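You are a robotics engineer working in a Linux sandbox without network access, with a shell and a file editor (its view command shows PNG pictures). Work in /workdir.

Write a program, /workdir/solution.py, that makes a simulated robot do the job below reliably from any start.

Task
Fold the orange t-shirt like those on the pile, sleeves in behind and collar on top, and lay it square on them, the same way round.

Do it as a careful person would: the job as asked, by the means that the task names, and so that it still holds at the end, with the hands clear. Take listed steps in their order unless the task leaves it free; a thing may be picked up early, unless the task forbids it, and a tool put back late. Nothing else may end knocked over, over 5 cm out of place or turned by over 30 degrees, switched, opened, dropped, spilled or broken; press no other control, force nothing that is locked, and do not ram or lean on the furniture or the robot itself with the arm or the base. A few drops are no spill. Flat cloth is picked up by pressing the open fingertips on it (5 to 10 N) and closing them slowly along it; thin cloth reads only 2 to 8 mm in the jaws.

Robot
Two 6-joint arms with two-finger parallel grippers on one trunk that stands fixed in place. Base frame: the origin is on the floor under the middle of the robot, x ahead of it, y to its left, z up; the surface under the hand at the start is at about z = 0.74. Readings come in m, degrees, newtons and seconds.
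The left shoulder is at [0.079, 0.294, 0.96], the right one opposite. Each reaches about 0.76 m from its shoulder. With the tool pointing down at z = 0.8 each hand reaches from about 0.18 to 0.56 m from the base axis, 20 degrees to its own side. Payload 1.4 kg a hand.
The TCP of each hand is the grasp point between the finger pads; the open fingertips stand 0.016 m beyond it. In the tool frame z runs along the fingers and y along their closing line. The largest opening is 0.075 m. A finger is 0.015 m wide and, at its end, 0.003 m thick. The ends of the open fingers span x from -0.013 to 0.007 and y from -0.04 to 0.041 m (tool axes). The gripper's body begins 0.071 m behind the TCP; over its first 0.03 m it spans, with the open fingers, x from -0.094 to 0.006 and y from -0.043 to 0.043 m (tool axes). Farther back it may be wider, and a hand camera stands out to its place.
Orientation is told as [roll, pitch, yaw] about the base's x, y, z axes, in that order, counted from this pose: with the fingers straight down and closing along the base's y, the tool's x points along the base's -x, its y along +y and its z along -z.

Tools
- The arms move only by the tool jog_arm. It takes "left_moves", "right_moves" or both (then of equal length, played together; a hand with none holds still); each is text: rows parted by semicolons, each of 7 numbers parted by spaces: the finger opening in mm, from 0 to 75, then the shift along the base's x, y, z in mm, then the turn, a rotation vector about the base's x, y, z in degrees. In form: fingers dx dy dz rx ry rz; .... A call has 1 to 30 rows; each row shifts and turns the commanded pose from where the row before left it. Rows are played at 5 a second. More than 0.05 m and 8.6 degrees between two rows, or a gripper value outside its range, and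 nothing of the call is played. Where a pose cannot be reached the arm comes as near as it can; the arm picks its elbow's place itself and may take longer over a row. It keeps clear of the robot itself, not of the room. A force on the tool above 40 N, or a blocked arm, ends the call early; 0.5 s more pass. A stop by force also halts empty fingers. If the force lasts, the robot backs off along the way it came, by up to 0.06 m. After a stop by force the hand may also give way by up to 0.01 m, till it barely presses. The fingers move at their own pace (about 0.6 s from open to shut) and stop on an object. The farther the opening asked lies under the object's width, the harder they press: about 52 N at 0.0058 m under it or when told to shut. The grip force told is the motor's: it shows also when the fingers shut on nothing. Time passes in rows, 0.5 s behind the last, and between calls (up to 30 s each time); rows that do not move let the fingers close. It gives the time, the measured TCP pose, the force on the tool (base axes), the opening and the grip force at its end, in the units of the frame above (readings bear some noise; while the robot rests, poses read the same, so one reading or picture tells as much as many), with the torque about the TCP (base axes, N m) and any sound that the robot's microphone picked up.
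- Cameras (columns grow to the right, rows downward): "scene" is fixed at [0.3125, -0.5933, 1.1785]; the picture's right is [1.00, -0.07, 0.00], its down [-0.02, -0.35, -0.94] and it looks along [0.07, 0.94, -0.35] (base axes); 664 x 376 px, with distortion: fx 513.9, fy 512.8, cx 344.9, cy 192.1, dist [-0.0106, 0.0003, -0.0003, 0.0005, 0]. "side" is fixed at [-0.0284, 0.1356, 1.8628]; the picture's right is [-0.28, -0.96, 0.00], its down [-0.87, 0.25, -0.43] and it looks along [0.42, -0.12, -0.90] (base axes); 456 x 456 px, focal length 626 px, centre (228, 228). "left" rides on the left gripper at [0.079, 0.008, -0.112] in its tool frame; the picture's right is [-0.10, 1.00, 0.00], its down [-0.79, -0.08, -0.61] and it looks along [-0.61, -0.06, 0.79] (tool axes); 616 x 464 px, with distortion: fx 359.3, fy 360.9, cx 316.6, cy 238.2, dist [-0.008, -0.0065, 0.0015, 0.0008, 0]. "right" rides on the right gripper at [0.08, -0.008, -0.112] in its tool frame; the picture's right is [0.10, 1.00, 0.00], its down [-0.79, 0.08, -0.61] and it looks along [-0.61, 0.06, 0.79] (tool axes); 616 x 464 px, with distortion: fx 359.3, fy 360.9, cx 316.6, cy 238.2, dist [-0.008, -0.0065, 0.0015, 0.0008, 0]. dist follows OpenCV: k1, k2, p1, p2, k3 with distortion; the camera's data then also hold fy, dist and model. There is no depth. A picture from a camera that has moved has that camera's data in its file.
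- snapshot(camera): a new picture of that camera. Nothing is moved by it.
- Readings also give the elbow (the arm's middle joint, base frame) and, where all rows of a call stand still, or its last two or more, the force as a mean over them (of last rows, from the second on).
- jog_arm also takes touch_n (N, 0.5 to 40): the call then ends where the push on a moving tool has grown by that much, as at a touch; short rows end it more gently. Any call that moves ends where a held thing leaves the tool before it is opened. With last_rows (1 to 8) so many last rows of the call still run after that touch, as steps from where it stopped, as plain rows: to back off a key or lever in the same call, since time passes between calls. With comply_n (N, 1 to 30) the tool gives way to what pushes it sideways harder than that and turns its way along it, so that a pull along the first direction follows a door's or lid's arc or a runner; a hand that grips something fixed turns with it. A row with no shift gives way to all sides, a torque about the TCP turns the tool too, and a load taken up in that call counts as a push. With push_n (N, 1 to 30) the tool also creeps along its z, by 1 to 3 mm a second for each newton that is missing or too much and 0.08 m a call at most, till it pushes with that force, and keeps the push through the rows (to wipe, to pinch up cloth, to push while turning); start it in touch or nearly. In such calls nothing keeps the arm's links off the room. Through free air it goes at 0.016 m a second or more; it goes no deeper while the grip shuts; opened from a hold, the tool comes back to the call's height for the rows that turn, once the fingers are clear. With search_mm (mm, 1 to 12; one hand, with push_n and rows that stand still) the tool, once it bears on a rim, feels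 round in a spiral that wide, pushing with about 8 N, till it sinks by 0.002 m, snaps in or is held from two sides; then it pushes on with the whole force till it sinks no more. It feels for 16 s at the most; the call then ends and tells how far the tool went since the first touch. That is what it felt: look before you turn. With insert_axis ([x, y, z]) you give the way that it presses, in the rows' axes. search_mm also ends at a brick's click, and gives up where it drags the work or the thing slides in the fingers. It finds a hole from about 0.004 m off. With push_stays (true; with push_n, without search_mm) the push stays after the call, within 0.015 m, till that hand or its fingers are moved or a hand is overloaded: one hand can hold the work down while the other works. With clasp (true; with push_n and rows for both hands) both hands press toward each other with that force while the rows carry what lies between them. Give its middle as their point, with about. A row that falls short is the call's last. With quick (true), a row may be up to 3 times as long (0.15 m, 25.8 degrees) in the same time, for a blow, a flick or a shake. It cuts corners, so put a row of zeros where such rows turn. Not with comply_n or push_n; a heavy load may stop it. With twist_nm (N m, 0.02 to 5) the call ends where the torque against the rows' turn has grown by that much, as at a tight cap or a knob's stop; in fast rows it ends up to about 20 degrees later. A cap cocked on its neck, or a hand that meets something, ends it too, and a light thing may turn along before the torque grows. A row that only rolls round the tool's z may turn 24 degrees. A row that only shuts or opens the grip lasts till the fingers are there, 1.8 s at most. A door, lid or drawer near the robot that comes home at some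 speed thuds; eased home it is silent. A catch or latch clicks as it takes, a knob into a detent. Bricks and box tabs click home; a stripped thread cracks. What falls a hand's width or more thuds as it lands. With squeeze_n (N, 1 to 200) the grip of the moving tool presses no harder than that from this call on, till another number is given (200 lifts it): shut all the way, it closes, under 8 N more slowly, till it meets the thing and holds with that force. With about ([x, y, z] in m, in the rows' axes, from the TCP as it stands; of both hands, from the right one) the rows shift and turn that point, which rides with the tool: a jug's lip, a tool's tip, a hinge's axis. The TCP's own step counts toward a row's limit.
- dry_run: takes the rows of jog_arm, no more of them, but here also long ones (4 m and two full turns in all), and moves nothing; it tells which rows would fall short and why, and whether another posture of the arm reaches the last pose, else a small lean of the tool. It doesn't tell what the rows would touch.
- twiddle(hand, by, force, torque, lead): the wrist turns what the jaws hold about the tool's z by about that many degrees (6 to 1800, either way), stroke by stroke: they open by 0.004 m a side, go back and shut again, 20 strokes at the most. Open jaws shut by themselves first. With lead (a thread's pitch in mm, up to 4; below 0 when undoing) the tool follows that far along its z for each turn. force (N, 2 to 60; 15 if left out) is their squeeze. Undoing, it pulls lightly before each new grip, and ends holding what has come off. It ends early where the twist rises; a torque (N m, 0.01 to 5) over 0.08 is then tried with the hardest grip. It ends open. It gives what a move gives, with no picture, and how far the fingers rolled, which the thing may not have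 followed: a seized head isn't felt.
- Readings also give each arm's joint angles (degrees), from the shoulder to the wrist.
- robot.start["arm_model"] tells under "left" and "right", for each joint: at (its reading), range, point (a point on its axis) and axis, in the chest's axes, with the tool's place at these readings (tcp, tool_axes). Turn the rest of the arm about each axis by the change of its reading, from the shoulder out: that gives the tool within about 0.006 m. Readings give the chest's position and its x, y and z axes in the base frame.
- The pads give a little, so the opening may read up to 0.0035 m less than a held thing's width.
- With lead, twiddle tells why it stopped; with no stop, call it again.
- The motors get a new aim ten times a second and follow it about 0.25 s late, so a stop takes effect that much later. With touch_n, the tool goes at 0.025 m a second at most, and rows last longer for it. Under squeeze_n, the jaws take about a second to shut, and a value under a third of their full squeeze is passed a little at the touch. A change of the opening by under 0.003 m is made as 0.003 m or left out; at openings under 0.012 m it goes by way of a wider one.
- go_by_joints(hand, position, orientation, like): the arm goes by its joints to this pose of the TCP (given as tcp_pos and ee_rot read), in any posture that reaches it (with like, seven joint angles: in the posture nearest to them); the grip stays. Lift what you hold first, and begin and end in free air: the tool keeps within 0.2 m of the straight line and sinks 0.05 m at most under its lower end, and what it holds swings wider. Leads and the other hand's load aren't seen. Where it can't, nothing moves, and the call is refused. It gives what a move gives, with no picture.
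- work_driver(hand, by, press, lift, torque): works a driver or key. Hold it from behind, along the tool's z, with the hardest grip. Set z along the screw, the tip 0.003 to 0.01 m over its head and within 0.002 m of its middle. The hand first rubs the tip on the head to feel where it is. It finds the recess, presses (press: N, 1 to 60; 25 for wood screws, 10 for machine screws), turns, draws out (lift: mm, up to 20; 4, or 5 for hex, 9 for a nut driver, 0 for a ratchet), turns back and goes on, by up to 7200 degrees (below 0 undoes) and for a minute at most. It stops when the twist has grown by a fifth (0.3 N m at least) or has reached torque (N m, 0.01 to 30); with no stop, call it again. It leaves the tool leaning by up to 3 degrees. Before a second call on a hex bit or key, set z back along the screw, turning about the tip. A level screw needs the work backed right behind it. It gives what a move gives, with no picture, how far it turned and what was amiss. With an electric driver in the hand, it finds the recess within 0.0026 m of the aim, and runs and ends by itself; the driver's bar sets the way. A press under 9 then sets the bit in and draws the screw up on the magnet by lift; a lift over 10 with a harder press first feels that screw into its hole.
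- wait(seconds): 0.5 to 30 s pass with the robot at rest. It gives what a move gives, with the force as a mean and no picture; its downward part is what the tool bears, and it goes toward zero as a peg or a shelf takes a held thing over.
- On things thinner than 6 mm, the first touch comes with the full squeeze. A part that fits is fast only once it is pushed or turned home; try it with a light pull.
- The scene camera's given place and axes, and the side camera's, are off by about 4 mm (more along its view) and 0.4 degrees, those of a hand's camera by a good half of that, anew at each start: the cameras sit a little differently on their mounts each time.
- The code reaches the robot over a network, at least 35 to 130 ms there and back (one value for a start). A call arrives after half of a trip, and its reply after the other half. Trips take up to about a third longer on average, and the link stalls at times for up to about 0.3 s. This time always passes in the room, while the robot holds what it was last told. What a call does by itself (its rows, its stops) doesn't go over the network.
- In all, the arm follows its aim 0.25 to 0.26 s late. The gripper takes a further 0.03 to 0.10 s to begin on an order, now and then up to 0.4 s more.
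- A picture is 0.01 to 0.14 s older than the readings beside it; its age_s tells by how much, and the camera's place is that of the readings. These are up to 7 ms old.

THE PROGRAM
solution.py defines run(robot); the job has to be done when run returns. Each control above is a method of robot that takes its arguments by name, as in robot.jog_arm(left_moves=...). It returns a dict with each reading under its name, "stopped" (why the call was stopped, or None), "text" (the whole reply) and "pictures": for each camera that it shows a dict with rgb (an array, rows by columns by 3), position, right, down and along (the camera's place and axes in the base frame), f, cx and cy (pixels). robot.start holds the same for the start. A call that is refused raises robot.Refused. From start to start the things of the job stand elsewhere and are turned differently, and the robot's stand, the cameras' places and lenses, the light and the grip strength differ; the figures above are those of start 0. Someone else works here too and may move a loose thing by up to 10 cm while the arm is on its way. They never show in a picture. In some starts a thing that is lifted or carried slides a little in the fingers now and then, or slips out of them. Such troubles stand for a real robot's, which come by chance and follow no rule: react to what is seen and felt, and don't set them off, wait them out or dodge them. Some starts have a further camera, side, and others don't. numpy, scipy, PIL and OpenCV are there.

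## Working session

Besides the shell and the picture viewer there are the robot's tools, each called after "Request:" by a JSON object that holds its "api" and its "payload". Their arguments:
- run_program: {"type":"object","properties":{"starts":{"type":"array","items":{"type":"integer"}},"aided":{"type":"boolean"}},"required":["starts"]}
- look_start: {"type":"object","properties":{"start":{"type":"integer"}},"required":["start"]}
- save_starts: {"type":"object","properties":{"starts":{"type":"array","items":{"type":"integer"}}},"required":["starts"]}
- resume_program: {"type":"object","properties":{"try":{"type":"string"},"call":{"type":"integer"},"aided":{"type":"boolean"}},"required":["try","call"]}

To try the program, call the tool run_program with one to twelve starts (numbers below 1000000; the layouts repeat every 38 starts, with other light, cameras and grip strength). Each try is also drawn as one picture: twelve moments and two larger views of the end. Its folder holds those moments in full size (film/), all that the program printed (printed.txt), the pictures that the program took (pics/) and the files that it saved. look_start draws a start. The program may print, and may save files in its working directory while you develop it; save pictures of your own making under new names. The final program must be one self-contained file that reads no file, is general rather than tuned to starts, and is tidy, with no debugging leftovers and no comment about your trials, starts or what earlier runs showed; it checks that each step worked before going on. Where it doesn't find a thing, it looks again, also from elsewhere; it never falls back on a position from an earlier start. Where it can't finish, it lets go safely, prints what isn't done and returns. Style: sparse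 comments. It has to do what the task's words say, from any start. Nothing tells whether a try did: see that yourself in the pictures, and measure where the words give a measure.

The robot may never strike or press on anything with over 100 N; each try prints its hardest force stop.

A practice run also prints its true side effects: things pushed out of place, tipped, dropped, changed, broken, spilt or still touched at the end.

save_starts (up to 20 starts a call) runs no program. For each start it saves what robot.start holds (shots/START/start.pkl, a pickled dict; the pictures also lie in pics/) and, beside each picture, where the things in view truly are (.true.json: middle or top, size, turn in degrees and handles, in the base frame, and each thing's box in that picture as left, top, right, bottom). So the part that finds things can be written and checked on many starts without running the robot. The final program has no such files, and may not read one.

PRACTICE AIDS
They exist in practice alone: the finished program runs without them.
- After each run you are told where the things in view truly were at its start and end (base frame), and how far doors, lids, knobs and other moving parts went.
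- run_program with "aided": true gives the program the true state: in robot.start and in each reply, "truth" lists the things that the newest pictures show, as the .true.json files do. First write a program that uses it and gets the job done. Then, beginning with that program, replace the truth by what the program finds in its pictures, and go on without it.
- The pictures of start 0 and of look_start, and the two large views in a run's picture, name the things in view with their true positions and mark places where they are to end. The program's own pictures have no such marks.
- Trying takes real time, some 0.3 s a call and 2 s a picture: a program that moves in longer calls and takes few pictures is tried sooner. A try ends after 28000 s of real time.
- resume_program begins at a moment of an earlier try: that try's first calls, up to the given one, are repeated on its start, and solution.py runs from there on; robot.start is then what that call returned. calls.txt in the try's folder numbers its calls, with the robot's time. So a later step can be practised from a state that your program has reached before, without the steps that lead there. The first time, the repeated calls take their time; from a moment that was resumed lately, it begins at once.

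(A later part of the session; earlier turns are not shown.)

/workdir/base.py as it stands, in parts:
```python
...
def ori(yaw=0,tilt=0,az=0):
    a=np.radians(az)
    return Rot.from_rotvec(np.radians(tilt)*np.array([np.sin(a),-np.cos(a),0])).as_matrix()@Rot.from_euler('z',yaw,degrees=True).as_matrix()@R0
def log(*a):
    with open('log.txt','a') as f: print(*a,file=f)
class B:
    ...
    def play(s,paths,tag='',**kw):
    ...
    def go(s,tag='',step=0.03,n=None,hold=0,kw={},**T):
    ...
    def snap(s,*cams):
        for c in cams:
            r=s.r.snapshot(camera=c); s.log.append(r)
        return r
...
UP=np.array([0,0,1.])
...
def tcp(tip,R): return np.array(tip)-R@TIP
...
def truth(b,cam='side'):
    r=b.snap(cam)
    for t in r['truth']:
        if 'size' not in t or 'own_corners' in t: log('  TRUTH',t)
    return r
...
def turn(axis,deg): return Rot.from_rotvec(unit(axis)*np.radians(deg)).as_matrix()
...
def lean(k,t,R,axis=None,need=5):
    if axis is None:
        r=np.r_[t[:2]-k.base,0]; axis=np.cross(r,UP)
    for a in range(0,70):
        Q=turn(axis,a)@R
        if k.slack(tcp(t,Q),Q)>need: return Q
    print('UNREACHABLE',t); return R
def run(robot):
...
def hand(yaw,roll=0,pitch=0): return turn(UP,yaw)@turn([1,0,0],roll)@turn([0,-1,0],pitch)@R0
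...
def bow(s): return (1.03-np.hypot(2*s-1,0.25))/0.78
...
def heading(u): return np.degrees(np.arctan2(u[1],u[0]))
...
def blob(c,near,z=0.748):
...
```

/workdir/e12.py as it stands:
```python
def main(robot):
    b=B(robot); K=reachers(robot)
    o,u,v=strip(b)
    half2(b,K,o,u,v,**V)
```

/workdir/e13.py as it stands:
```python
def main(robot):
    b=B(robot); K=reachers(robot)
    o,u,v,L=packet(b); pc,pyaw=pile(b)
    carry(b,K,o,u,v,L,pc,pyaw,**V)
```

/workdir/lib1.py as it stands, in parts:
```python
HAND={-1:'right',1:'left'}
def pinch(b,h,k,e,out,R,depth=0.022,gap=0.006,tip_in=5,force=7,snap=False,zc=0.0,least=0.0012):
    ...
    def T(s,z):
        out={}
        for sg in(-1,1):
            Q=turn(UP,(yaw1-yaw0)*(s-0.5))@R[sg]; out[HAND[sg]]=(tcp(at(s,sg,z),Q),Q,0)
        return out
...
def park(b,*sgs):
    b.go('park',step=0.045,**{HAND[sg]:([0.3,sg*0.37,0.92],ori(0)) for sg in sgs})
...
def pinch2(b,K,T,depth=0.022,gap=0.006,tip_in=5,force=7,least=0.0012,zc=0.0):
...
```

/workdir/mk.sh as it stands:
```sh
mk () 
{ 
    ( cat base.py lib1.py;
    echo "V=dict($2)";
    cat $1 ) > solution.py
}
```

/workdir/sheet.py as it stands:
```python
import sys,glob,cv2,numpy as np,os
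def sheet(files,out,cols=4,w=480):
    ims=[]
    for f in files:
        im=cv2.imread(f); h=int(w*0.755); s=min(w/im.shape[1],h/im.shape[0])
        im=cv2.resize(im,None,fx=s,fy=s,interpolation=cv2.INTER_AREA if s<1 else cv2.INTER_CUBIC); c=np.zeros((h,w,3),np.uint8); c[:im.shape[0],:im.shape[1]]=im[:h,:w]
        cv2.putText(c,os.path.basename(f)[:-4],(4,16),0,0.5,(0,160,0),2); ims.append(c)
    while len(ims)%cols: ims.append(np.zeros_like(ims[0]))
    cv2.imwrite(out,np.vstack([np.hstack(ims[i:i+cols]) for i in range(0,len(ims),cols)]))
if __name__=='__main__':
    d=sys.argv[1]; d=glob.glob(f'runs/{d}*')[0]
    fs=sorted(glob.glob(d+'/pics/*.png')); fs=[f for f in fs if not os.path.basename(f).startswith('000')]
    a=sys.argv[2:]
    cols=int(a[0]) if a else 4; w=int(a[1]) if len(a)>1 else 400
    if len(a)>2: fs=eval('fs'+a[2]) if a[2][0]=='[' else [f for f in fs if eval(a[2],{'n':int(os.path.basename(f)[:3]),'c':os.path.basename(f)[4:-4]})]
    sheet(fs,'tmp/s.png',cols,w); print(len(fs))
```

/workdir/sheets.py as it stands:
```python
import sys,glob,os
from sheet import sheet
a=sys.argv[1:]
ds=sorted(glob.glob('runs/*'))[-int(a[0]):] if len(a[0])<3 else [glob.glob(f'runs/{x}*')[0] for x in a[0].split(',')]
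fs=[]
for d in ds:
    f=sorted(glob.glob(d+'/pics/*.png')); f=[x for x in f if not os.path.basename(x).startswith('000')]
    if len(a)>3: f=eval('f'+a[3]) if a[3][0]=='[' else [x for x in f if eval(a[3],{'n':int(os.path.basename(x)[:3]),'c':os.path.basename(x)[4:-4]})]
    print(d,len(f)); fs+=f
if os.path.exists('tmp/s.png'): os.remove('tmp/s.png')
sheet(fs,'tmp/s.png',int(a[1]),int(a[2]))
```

View /workdir/tmp/s.png

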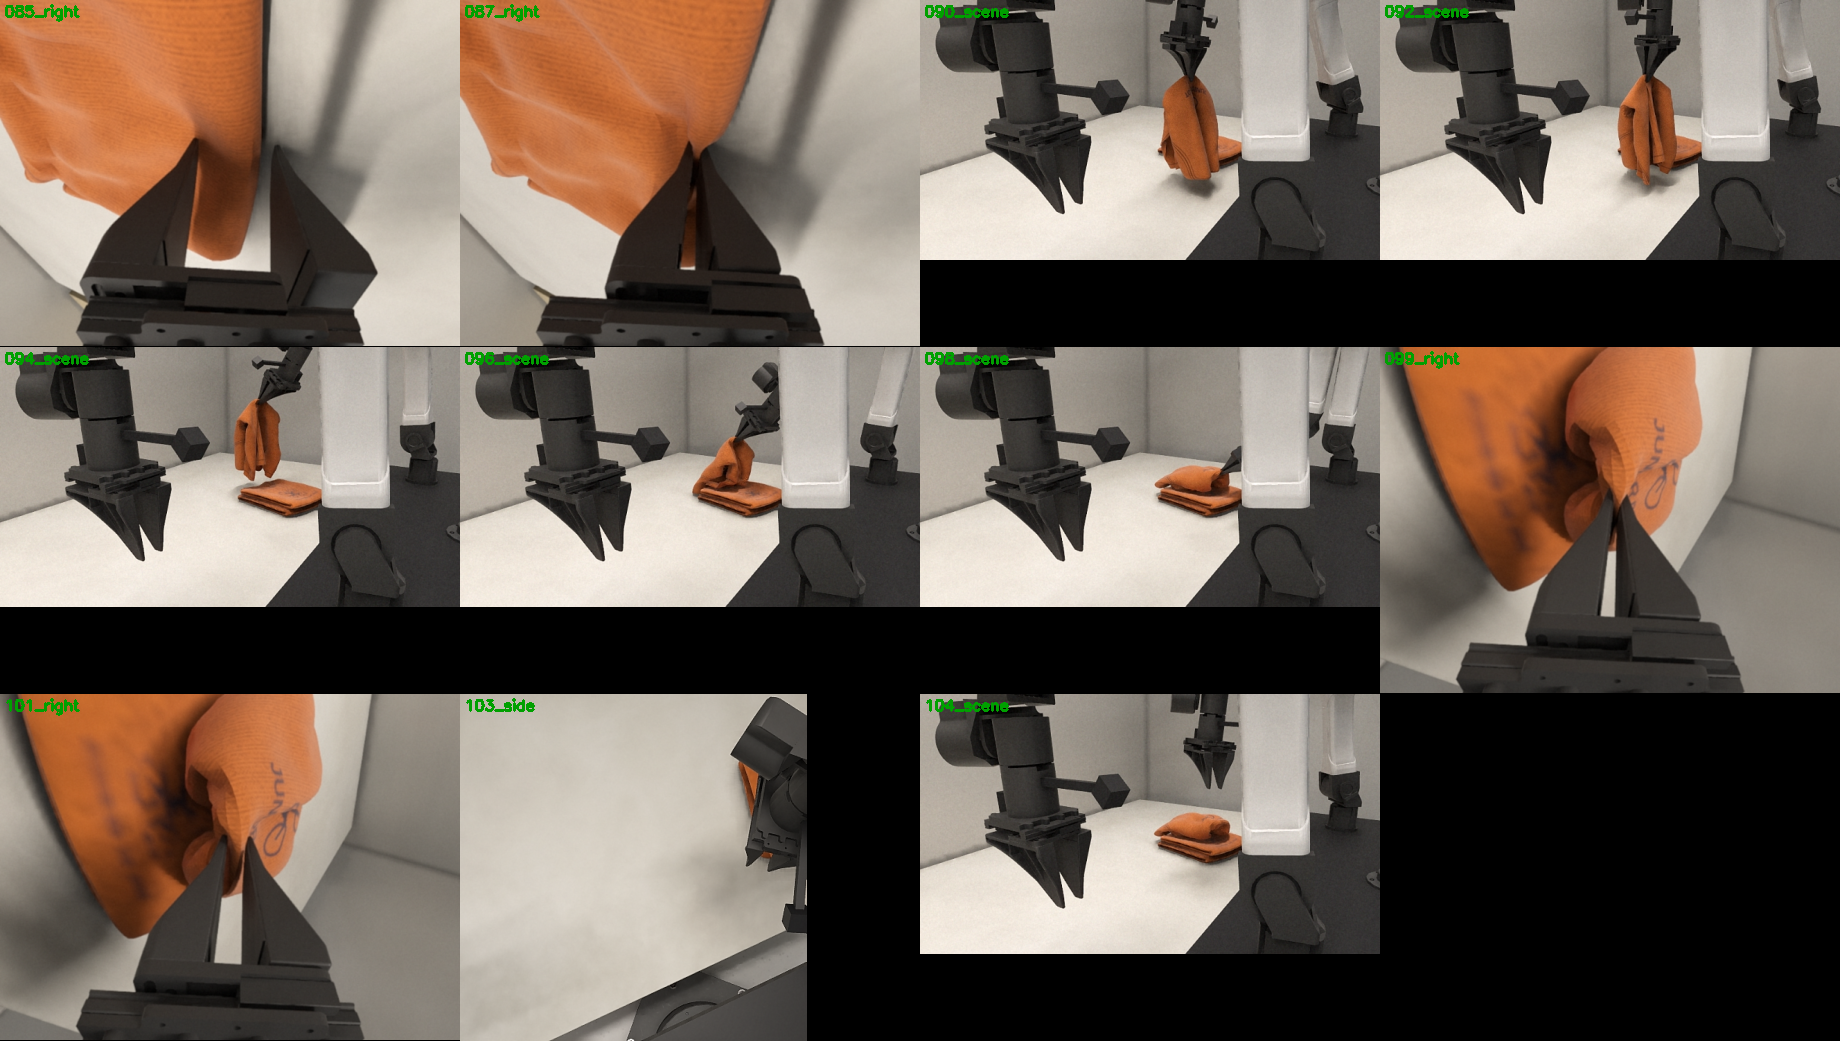

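```bash
cd /workdir; cat >> lib1.py <<'E'
def haul(b,K,o,u,v,L,pc,pyaw,pd=0.032,ptip=20,lift=0.04,W=0.2,gu=0.5,roll=20,**_):
    h='right'; k=K[h]; yaw=heading(u)
    e=o+u*L*gu-v*W/2
    p0,R=pinch(b,h,k,e,-v,ori(yaw),pd,gap=0.008,tip_in=ptip,snap=True,least=0.002)
    b.snap(h)
    U=turn(UP,pyaw)[:,0]; Vv=np.cross(UP,U); zt=pc[2]+0.0105
    def pose(p,yw,r,g=0):
        Q=lean(k,p,hand(yw,r)); return tcp(p,Q),Q,g
    c=pc+U*L*(gu-0.5); c[2]=zt
    p1=c+Vv*0.13+UP*lift; path=[]; n=int(np.linalg.norm(p1-p0)/0.012)
    for s in np.arange(1,n+1)/n:
        p=p0+(p1-p0)*[s,s,np.sin(s*np.pi/2)]; path.append(pose(p,yaw+(pyaw-yaw)*s,ptip+(45-ptip)*s))
    b.play({h:path},'lift'); b.snap('scene',h)
    def at(a,z,r,g=0): return pose(c+Vv*a+UP*z,pyaw,r,g)
    end=-W/2+pd-0.01
    path=[at(0.13+(end-0.13)*s,lift+(0.012-lift)*max(0,(s-0.3)/0.7),45+(roll-45)*s) for s in np.arange(1,19)/18]
    b.play({h:path[:9]},'haul'); b.snap('scene',h)
    b.play({h:path[9:]+path[-1:]},'haul'); b.snap('scene',h)
    b.play({h:[at(end,0.012,roll,10),at(end-0.004,0.014,roll,18),at(end-0.01,0.015,roll,24),at(end-0.02,0.015,roll,26),at(end-0.035,0.015,roll*0.7,26),at(end-0.05,0.02,roll*0.4,26),at(end-0.05,0.05,0,26),at(end-0.04,0.09,0,26)]},'off')
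    b.go('away',step=0.045,**{h:([0.3,-0.5,0.98],ori(0))}); truth(b); b.snap('scene')
E
sed -i 's/carry(b/haul(b/' e13.py; sed -i "s/print('UNREACHABLE'/log('UNREACHABLE'/" base.py; . ./mk.sh; mk e13.py ""
```

```text
(no output)
```

Request:
{"api": "resume_program", "payload": {"try": "020_start1", "call": 61, "aided": true}}

```text
start 1: the program ran to its end; ended at 135 s after 19 calls; force stops 0; side effects: none; picture: runs/022_start1/film.png
truly, at the start (base frame, m): orange t-shirt middle [0.514, 0.113, 0.742], its own corners (two of the hem, then the upper outer ends) [[0.315, -0.091, 0.742], [0.257, 0.237, 0.742], [0.584, 0.382, 0.743], [0.671, -0.116, 0.743]], the middle of its top edge [0.714, 0.148, 0.742], 100% lying open; folded orange t-shirt middle [0.421, -0.3, 0.771], turned -105.0 degrees; folded orange t-shirt middle [0.431, -0.3, 0.75], turned -108.0 degrees
truly, at the end (base frame, m): orange t-shirt middle [0.403, -0.277, 0.789], its own corners (two of the hem, then the upper outer ends) [[0.478, -0.311, 0.791], [0.514, -0.269, 0.786], [0.422, -0.317, 0.791], [0.431, -0.256, 0.789]], the middle of its top edge [0.506, -0.293, 0.786], 25% lying open; folded orange t-shirt middle [0.418, -0.323, 0.771], turned -96.0 degrees; folded orange t-shirt middle [0.431, -0.303, 0.75], turned -107.0 degrees
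```

```bash
cd /workdir; grep -v TRUTH runs/022*/log.txt | cut -c1-170; python3 sheets.py 1 4 460 '[2:]'
```

```text
packet [0.45376407 0.06959989 0.74      ] 3.2154836654663086 0.22458967772512295 0.2084802494898816
{'name': 'folded orange t-shirt', 'centre': [0.421, -0.3, 0.771], 'size': [0.189, 0.229, 0.021], 'yaw': -105.0, 'tilt': 0, 'foot_top_z': [0.761, 0.782]}
above t=114.3 right cmd [ 0.5632 -0.0179  0.7749] got [0.5667, -0.0217, 0.784] rot [19.2, -21.9, 3.3] F [-7.0, -3.7, 0.3] w 0.0423 gf 0.1 
down t=116.8 right cmd [ 0.5604 -0.0151  0.7379] got [0.5688, -0.0187, 0.76] rot [19.6, -22.2, 3.0] F [1.1, -0.9, 5.3] w 0.0423 gf 0.2 
close t=119.8 right cmd [0.5593 0.0049 0.7311] got [0.5724, 0.0021, 0.7581] rot [21.2, -23.5, 2.3] F [-7.3, -5.2, 4.1] w 0.0063 gf 24.6 
lift t=124.5 right cmd [ 0.4488 -0.1846  0.8328] got [0.4462, -0.1848, 0.8229] rot [42.5, 1.2, -15.8] F [5.5, -1.2, -2.0] w 0.0063 gf 23.5 
haul t=127.4 right cmd [ 0.4226 -0.2824  0.827 ] got [0.4186, -0.2742, 0.8203] rot [33.6, 0.9, -15.4] F [1.4, 0.7, -2.1] w 0.0063 gf 23.4 
haul t=130.3 right cmd [ 0.3965 -0.3799  0.8085] got [0.3994, -0.369, 0.8146] rot [22.1, -1.1, -15.0] F [-4.0, 3.3, 0.5] w 0.006 gf 22.4 
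off t=132.8 right cmd [ 0.3876 -0.4132  0.8875] got [0.3959, -0.414, 0.8806] rot [0.8, -2.3, -14.1] F [-1.0, -0.9, -1.0] w 0.027 gf 0.0 
away t=134.3 right cmd [ 0.3  -0.5   0.98] got [0.3055, -0.4982, 0.9723] rot [-0.3, -0.9, -2.4] F [-0.7, 0.3, -1.5] w 0.027 gf 0.0 
runs/022_start1 10
```

View /workdir/tmp/s.png

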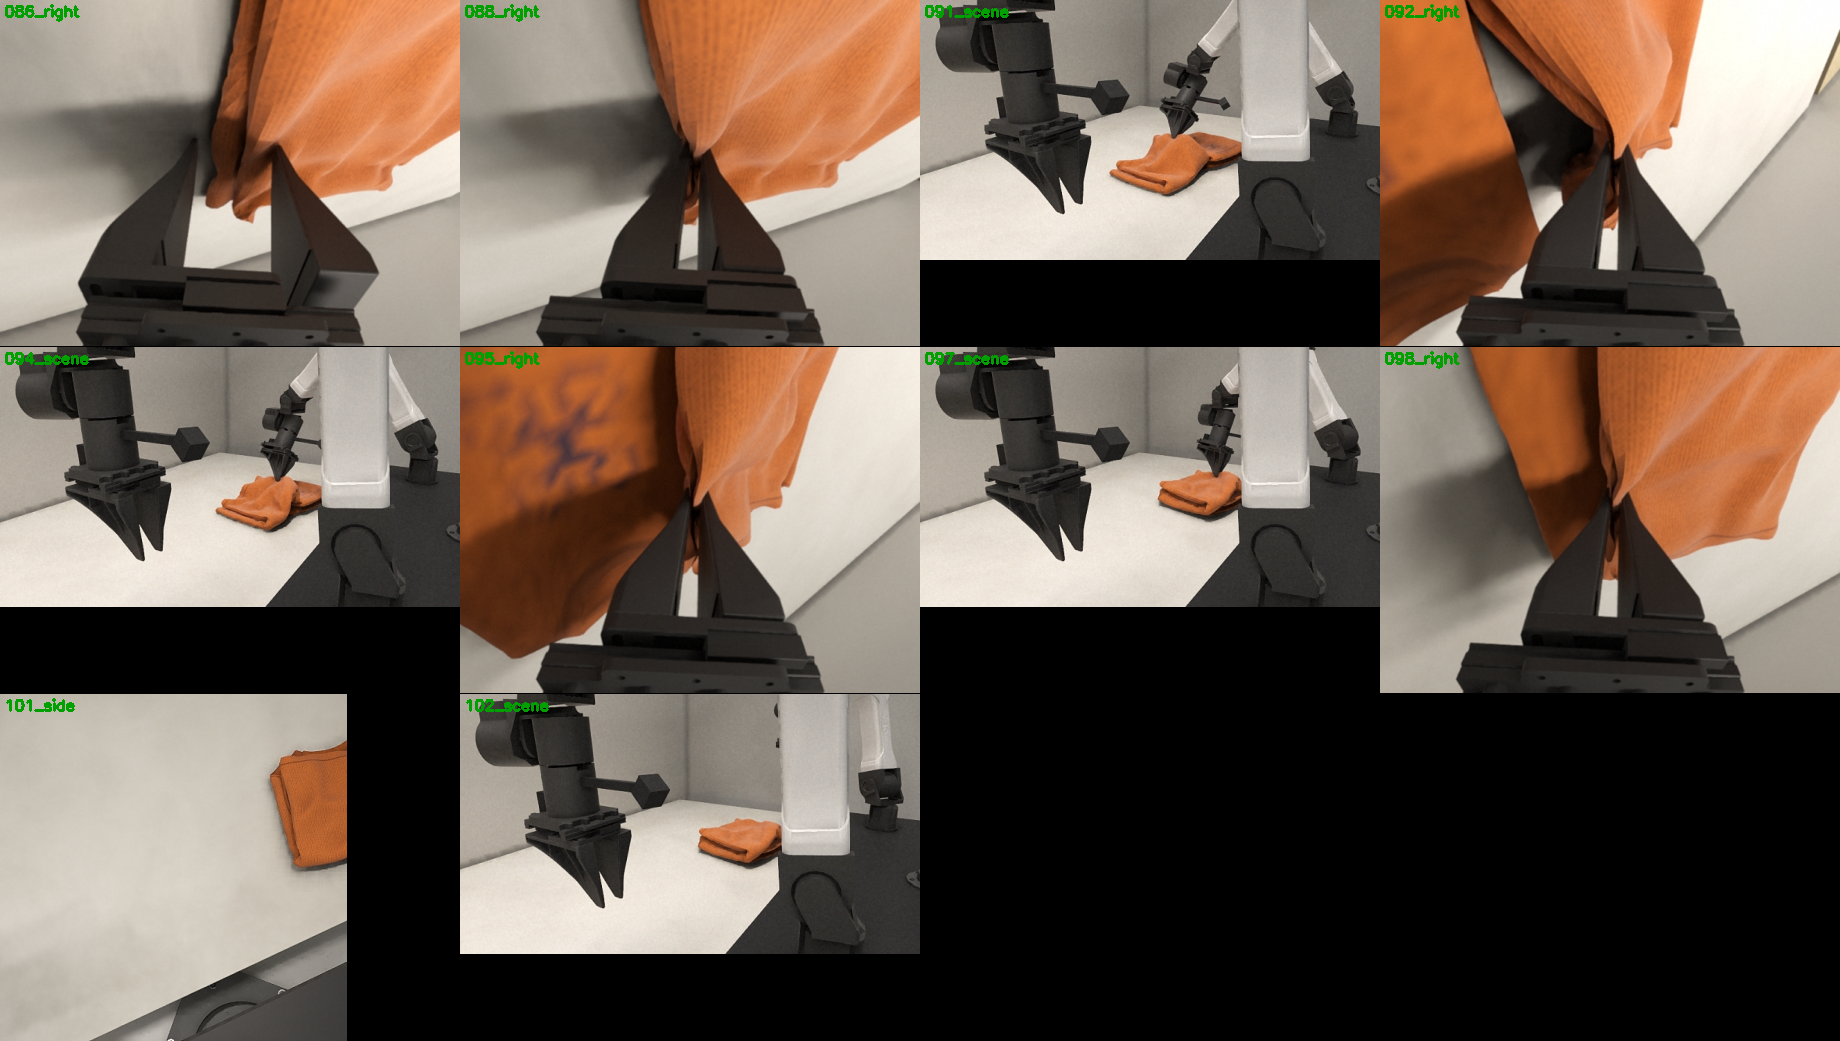

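View /workdir/runs/022_start1/film.png

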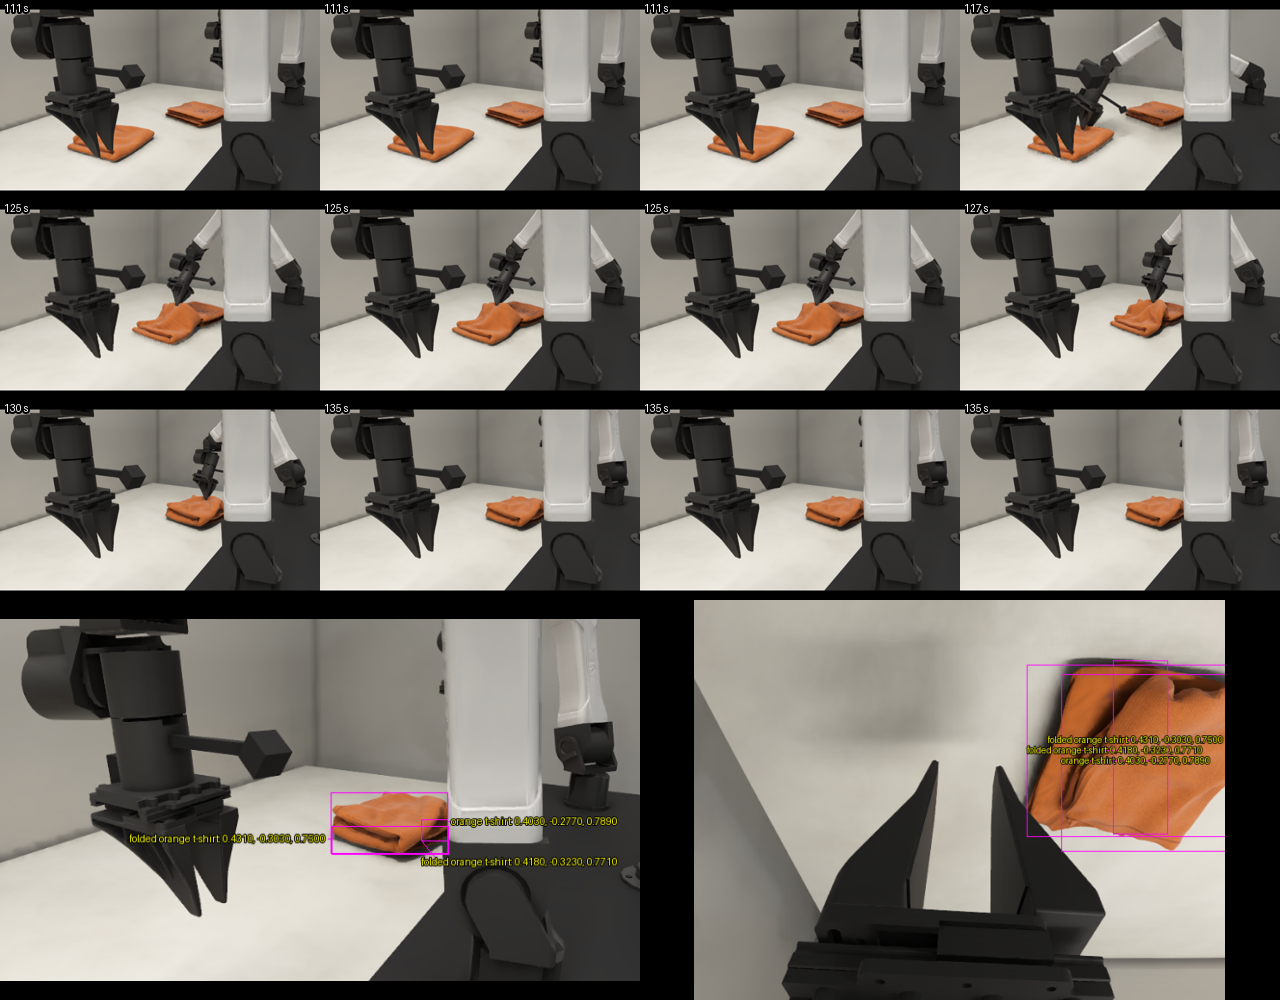

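```bash
cd /workdir; cat >> lib1.py <<'E'
def slerp(A,Bm,s): return Rot.from_rotvec(Rot.from_matrix(Bm@A.T).as_rotvec()*s).as_matrix()@A
def shoulders(b,o,u,v):
    P=blob(b.last['pictures']['side'],np.array([0.45,0.05]),0.745)-o[:2]; A=P@u[:2]; Bv=P@v[:2]; out={}
    for sg in(-1,1):
        i=np.argmax(A*0.6+sg*Bv*0.8); out[sg]=o+A[i]*u+Bv[i]*v; log('shoulder',A[i],Bv[i])
    return out
def half3(b,K,o,u,v,apex=0.75,uend=0.035,hd=0.024,th=25,zend=0.025,ang=55,tilt=30,**_):
    yaw=heading(u); S=shoulders(b,o,u,v); T={}
    for sg in(-1,1):
        out=turn(UP,sg*ang)@u; k=K[HAND[sg]]; c=S[sg]-out*hd-UP*0.02
        R=ori(yaw-sg*(90-ang)); R5=turn(np.cross(UP,out),5)@R
        ax=out*np.sign(np.cross(c-np.r_[k.base,0],UP)@out); Q=lean(k,c,R5,axis=ax,need=6)
        T[HAND[sg]]=(S[sg],out,turn(np.cross(UP,out),-5)@Q)
    p0,Q=pinch2(b,K,T,hd); b.snap('scene')
    n=26; paths={}
    for sg in(-1,1):
        h=HAND[sg]; k=K[h]; a=p0[h]; e=a+u*(uend-(a-o)@u); d=np.linalg.norm(e-a)/2
        R1=turn(v,-tilt)@turn(u,-sg*th)@ori(yaw-sg*70); path=[]
        for s in np.arange(1,n+1)/n:
            p=a+(e-a)*s+UP*(apex*d*bow(s)+zend*s); R=lean(k,p,slerp(Q[h],R1,s)); path.append((tcp(p,R),R,0))
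        path.append(path[-1])
        for du,z,g in[(0.002,zend,10),(0.006,zend,18),(0.012,zend,24),(0.025,zend,24),(0.035,zend+0.01,24),(0.035,0.07,24),(0.0,0.11,24)]:
            p=e-u*du+UP*z; path.append((tcp(p,R1),R1,g))
        paths[h]=path
    for a,c in((0,13),(13,20),(20,27),(27,40)):
        b.play({h:p[a:c] for h,p in paths.items()},'arc'); b.snap('scene')
    b.go('apart',step=0.045,**{HAND[sg]:(o+0.1*u+sg*0.2*v+UP*0.16,ori(-sg*45)) for sg in(-1,1)})
    park(b,-1,1); truth(b); b.snap('scene')
E
sed 's/half2(b/half3(b/' e12.py > e14.py; . ./mk.sh; mk e14.py ""
```

```text
(no output)
```

Request:
{"api": "resume_program", "payload": {"try": "018_start1", "call": 47, "aided": true}}

```text
start 1: the program ran to its end; ended at 110 s after 18 calls; force stops 0; side effects: none; picture: runs/023_start1/film.png
truly, at the start (base frame, m): orange t-shirt middle [0.514, 0.113, 0.742], its own corners (two of the hem, then the upper outer ends) [[0.315, -0.091, 0.742], [0.257, 0.237, 0.742], [0.584, 0.382, 0.743], [0.671, -0.116, 0.743]], the middle of its top edge [0.714, 0.148, 0.742], 100% lying open; folded orange t-shirt middle [0.421, -0.3, 0.771], turned -105.0 degrees; folded orange t-shirt middle [0.431, -0.3, 0.75], turned -108.0 degrees
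truly, at the end (base frame, m): orange t-shirt middle [0.355, 0.111, 0.753], its own corners (two of the hem, then the upper outer ends) [[0.24, 0.025, 0.753], [0.21, 0.085, 0.756], [0.347, 0.092, 0.745], [0.338, 0.127, 0.779]], the middle of its top edge [0.351, 0.21, 0.762], 37% lying open; folded orange t-shirt middle [0.421, -0.3, 0.771], turned -105.0 degrees; folded orange t-shirt middle [0.431, -0.3, 0.75], turned -108.0 degrees
```

```bash
cd /workdir; grep -v TRUTH runs/023*/log.txt | cut -c1-170; python3 sheets.py 1 4 460 '[2:]'
```

```text
strip [0.45023164 0.07282301] 1.5136661532669098 len 0.44135480900175994 widths [np.float64(0.178), np.float64(0.19), np.float64(0.202), np.float64(0.202), np.float64(0.2
shoulder 0.41393745082753475 -0.10201335396749009
shoulder 0.41338111386112375 0.10407325522675105
over t=89.7 right cmd [ 0.6333 -0.0255  0.8056] got [0.6275, -0.0357, 0.818] rot [4.4, -40.7, 35.4] F [-8.7, -3.8, -0.1] w 0.0297 gf 0.1 
over t=89.7 left cmd [0.6294 0.1812 0.8071] got [0.6289, 0.1831, 0.8155] rot [-4.0, -28.7, -34.6] F [-9.4, 2.3, -0.3] w 0.0297 gf 0.2 
above t=91.1 right cmd [ 0.6333 -0.0255  0.7736] got [0.6303, -0.0339, 0.7877] rot [4.1, -40.9, 36.2] F [-2.4, -1.4, 2.0] w 0.0297 gf 0.0 
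above t=91.1 left cmd [0.6294 0.1812 0.7751] got [0.6273, 0.1827, 0.7914] rot [-4.5, -28.0, -34.7] F [0.5, 0.0, 2.4] w 0.0297 gf 0.0 
down t=93.8 right cmd [ 0.6357 -0.0176  0.7336] got [0.6357, -0.0263, 0.7534] rot [3.9, -41.6, 36.7] F [-9.5, -4.6, 4.5] w 0.0297 gf 0.0 
down t=93.8 left cmd [0.6313 0.18   0.7351] got [0.6322, 0.181, 0.7612] rot [-4.3, -28.7, -34.8] F [-5.1, 1.2, 4.5] w 0.0297 gf 0.2 
close t=96.0 right cmd [ 0.6268 -0.0056  0.7336] got [0.6323, -0.0106, 0.7545] rot [3.8, -42.8, 37.2] F [1.8, -0.7, 2.6] w 0.0 gf 45.5 
close t=96.0 left cmd [0.623  0.1675 0.7351] got [0.6333, 0.1716, 0.7614] rot [-3.9, -30.8, -35.6] F [7.0, 1.0, 6.7] w 0.0018 gf 56.0 
UNREACHABLE [0.26428162 0.1519214  0.76486281]
arc t=99.4 right cmd [ 0.4442 -0.0198  0.9009] got [0.4442, -0.0194, 0.9002] rot [-10.6, -39.0, 61.3] F [3.1, 2.6, 0.4] w 0.0 gf 45.8 
arc t=99.4 left cmd [0.44   0.1647 0.9021] got [0.4332, 0.1643, 0.9] rot [6.2, -30.4, -56.4] F [4.7, -1.3, 0.5] w 0.0018 gf 56.4 
arc t=101.7 right cmd [ 0.3458 -0.0226  0.8471] got [0.3358, -0.0295, 0.8423] rot [-16.2, -32.8, 73.4] F [2.4, 3.3, -1.0] w 0.0 gf 45.4 
arc t=101.7 left cmd [0.3411 0.1627 0.8477] got [0.3301, 0.1636, 0.8454] rot [13.5, -30.1, -69.3] F [2.7, -1.0, -1.2] w 0.0018 gf 56.1 
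arc t=103.9 right cmd [ 0.2614 -0.0249  0.7759] got [0.2572, -0.0276, 0.7826] rot [-23.7, -31.0, 85.4] F [1.3, -1.4, 3.1] w 0.0 gf 45.3 
arc t=103.9 left cmd [0.2565 0.161  0.7759] got [0.2501, 0.1581, 0.7788] rot [22.7, -29.7, -83.3] F [0.8, 1.0, 2.7] w 0.0018 gf 56.1 
arc t=105.4 right cmd [ 0.2614 -0.0249  0.861 ] got [0.2432, -0.0245, 0.7815] rot [-25.1, -31.0, 86.6] F [6.4, 0.3, -1.4] w 0.024 gf 0.0 
arc t=105.4 left cmd [0.2565 0.161  0.861 ] got [0.2367, 0.1577, 0.7765] rot [22.6, -29.3, -83.5] F [4.0, -1.2, -2.1] w 0.0243 gf 0.0 
STOP ["left hand out of reach, approached as far as the arm canrow 4 (row 4: the arm would meet the robot's body; short by 0.01 m and 0.0 degrees)", "right hand out of re
apart t=107.6 right cmd [ 0.3368 -0.1302  0.9   ] got [0.3402, -0.1291, 0.8978] rot [-1.5, -3.4, 44.8] F [-2.0, -2.8, 0.0] w 0.024 gf 0.0 
apart t=107.6 left cmd [0.3262 0.2696 0.9   ] got [0.3382, 0.266, 0.901] rot [2.3, -3.8, -46.0] F [-1.8, 0.6, -1.0] w 0.0243 gf 0.1 
park t=109.5 right cmd [ 0.3  -0.37  0.92] got [0.2951, -0.3745, 0.9132] rot [-0.4, 0.5, -1.8] F [3.4, -0.2, -0.2] w 0.024 gf 0.0 
park t=109.5 left cmd [0.3  0.37 0.92] got [0.2968, 0.3702, 0.9136] rot [0.3, 0.7, -1.1] F [-0.4, 0.3, -2.3] w 0.0243 gf 0.1 
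runs/023_start1 7
```

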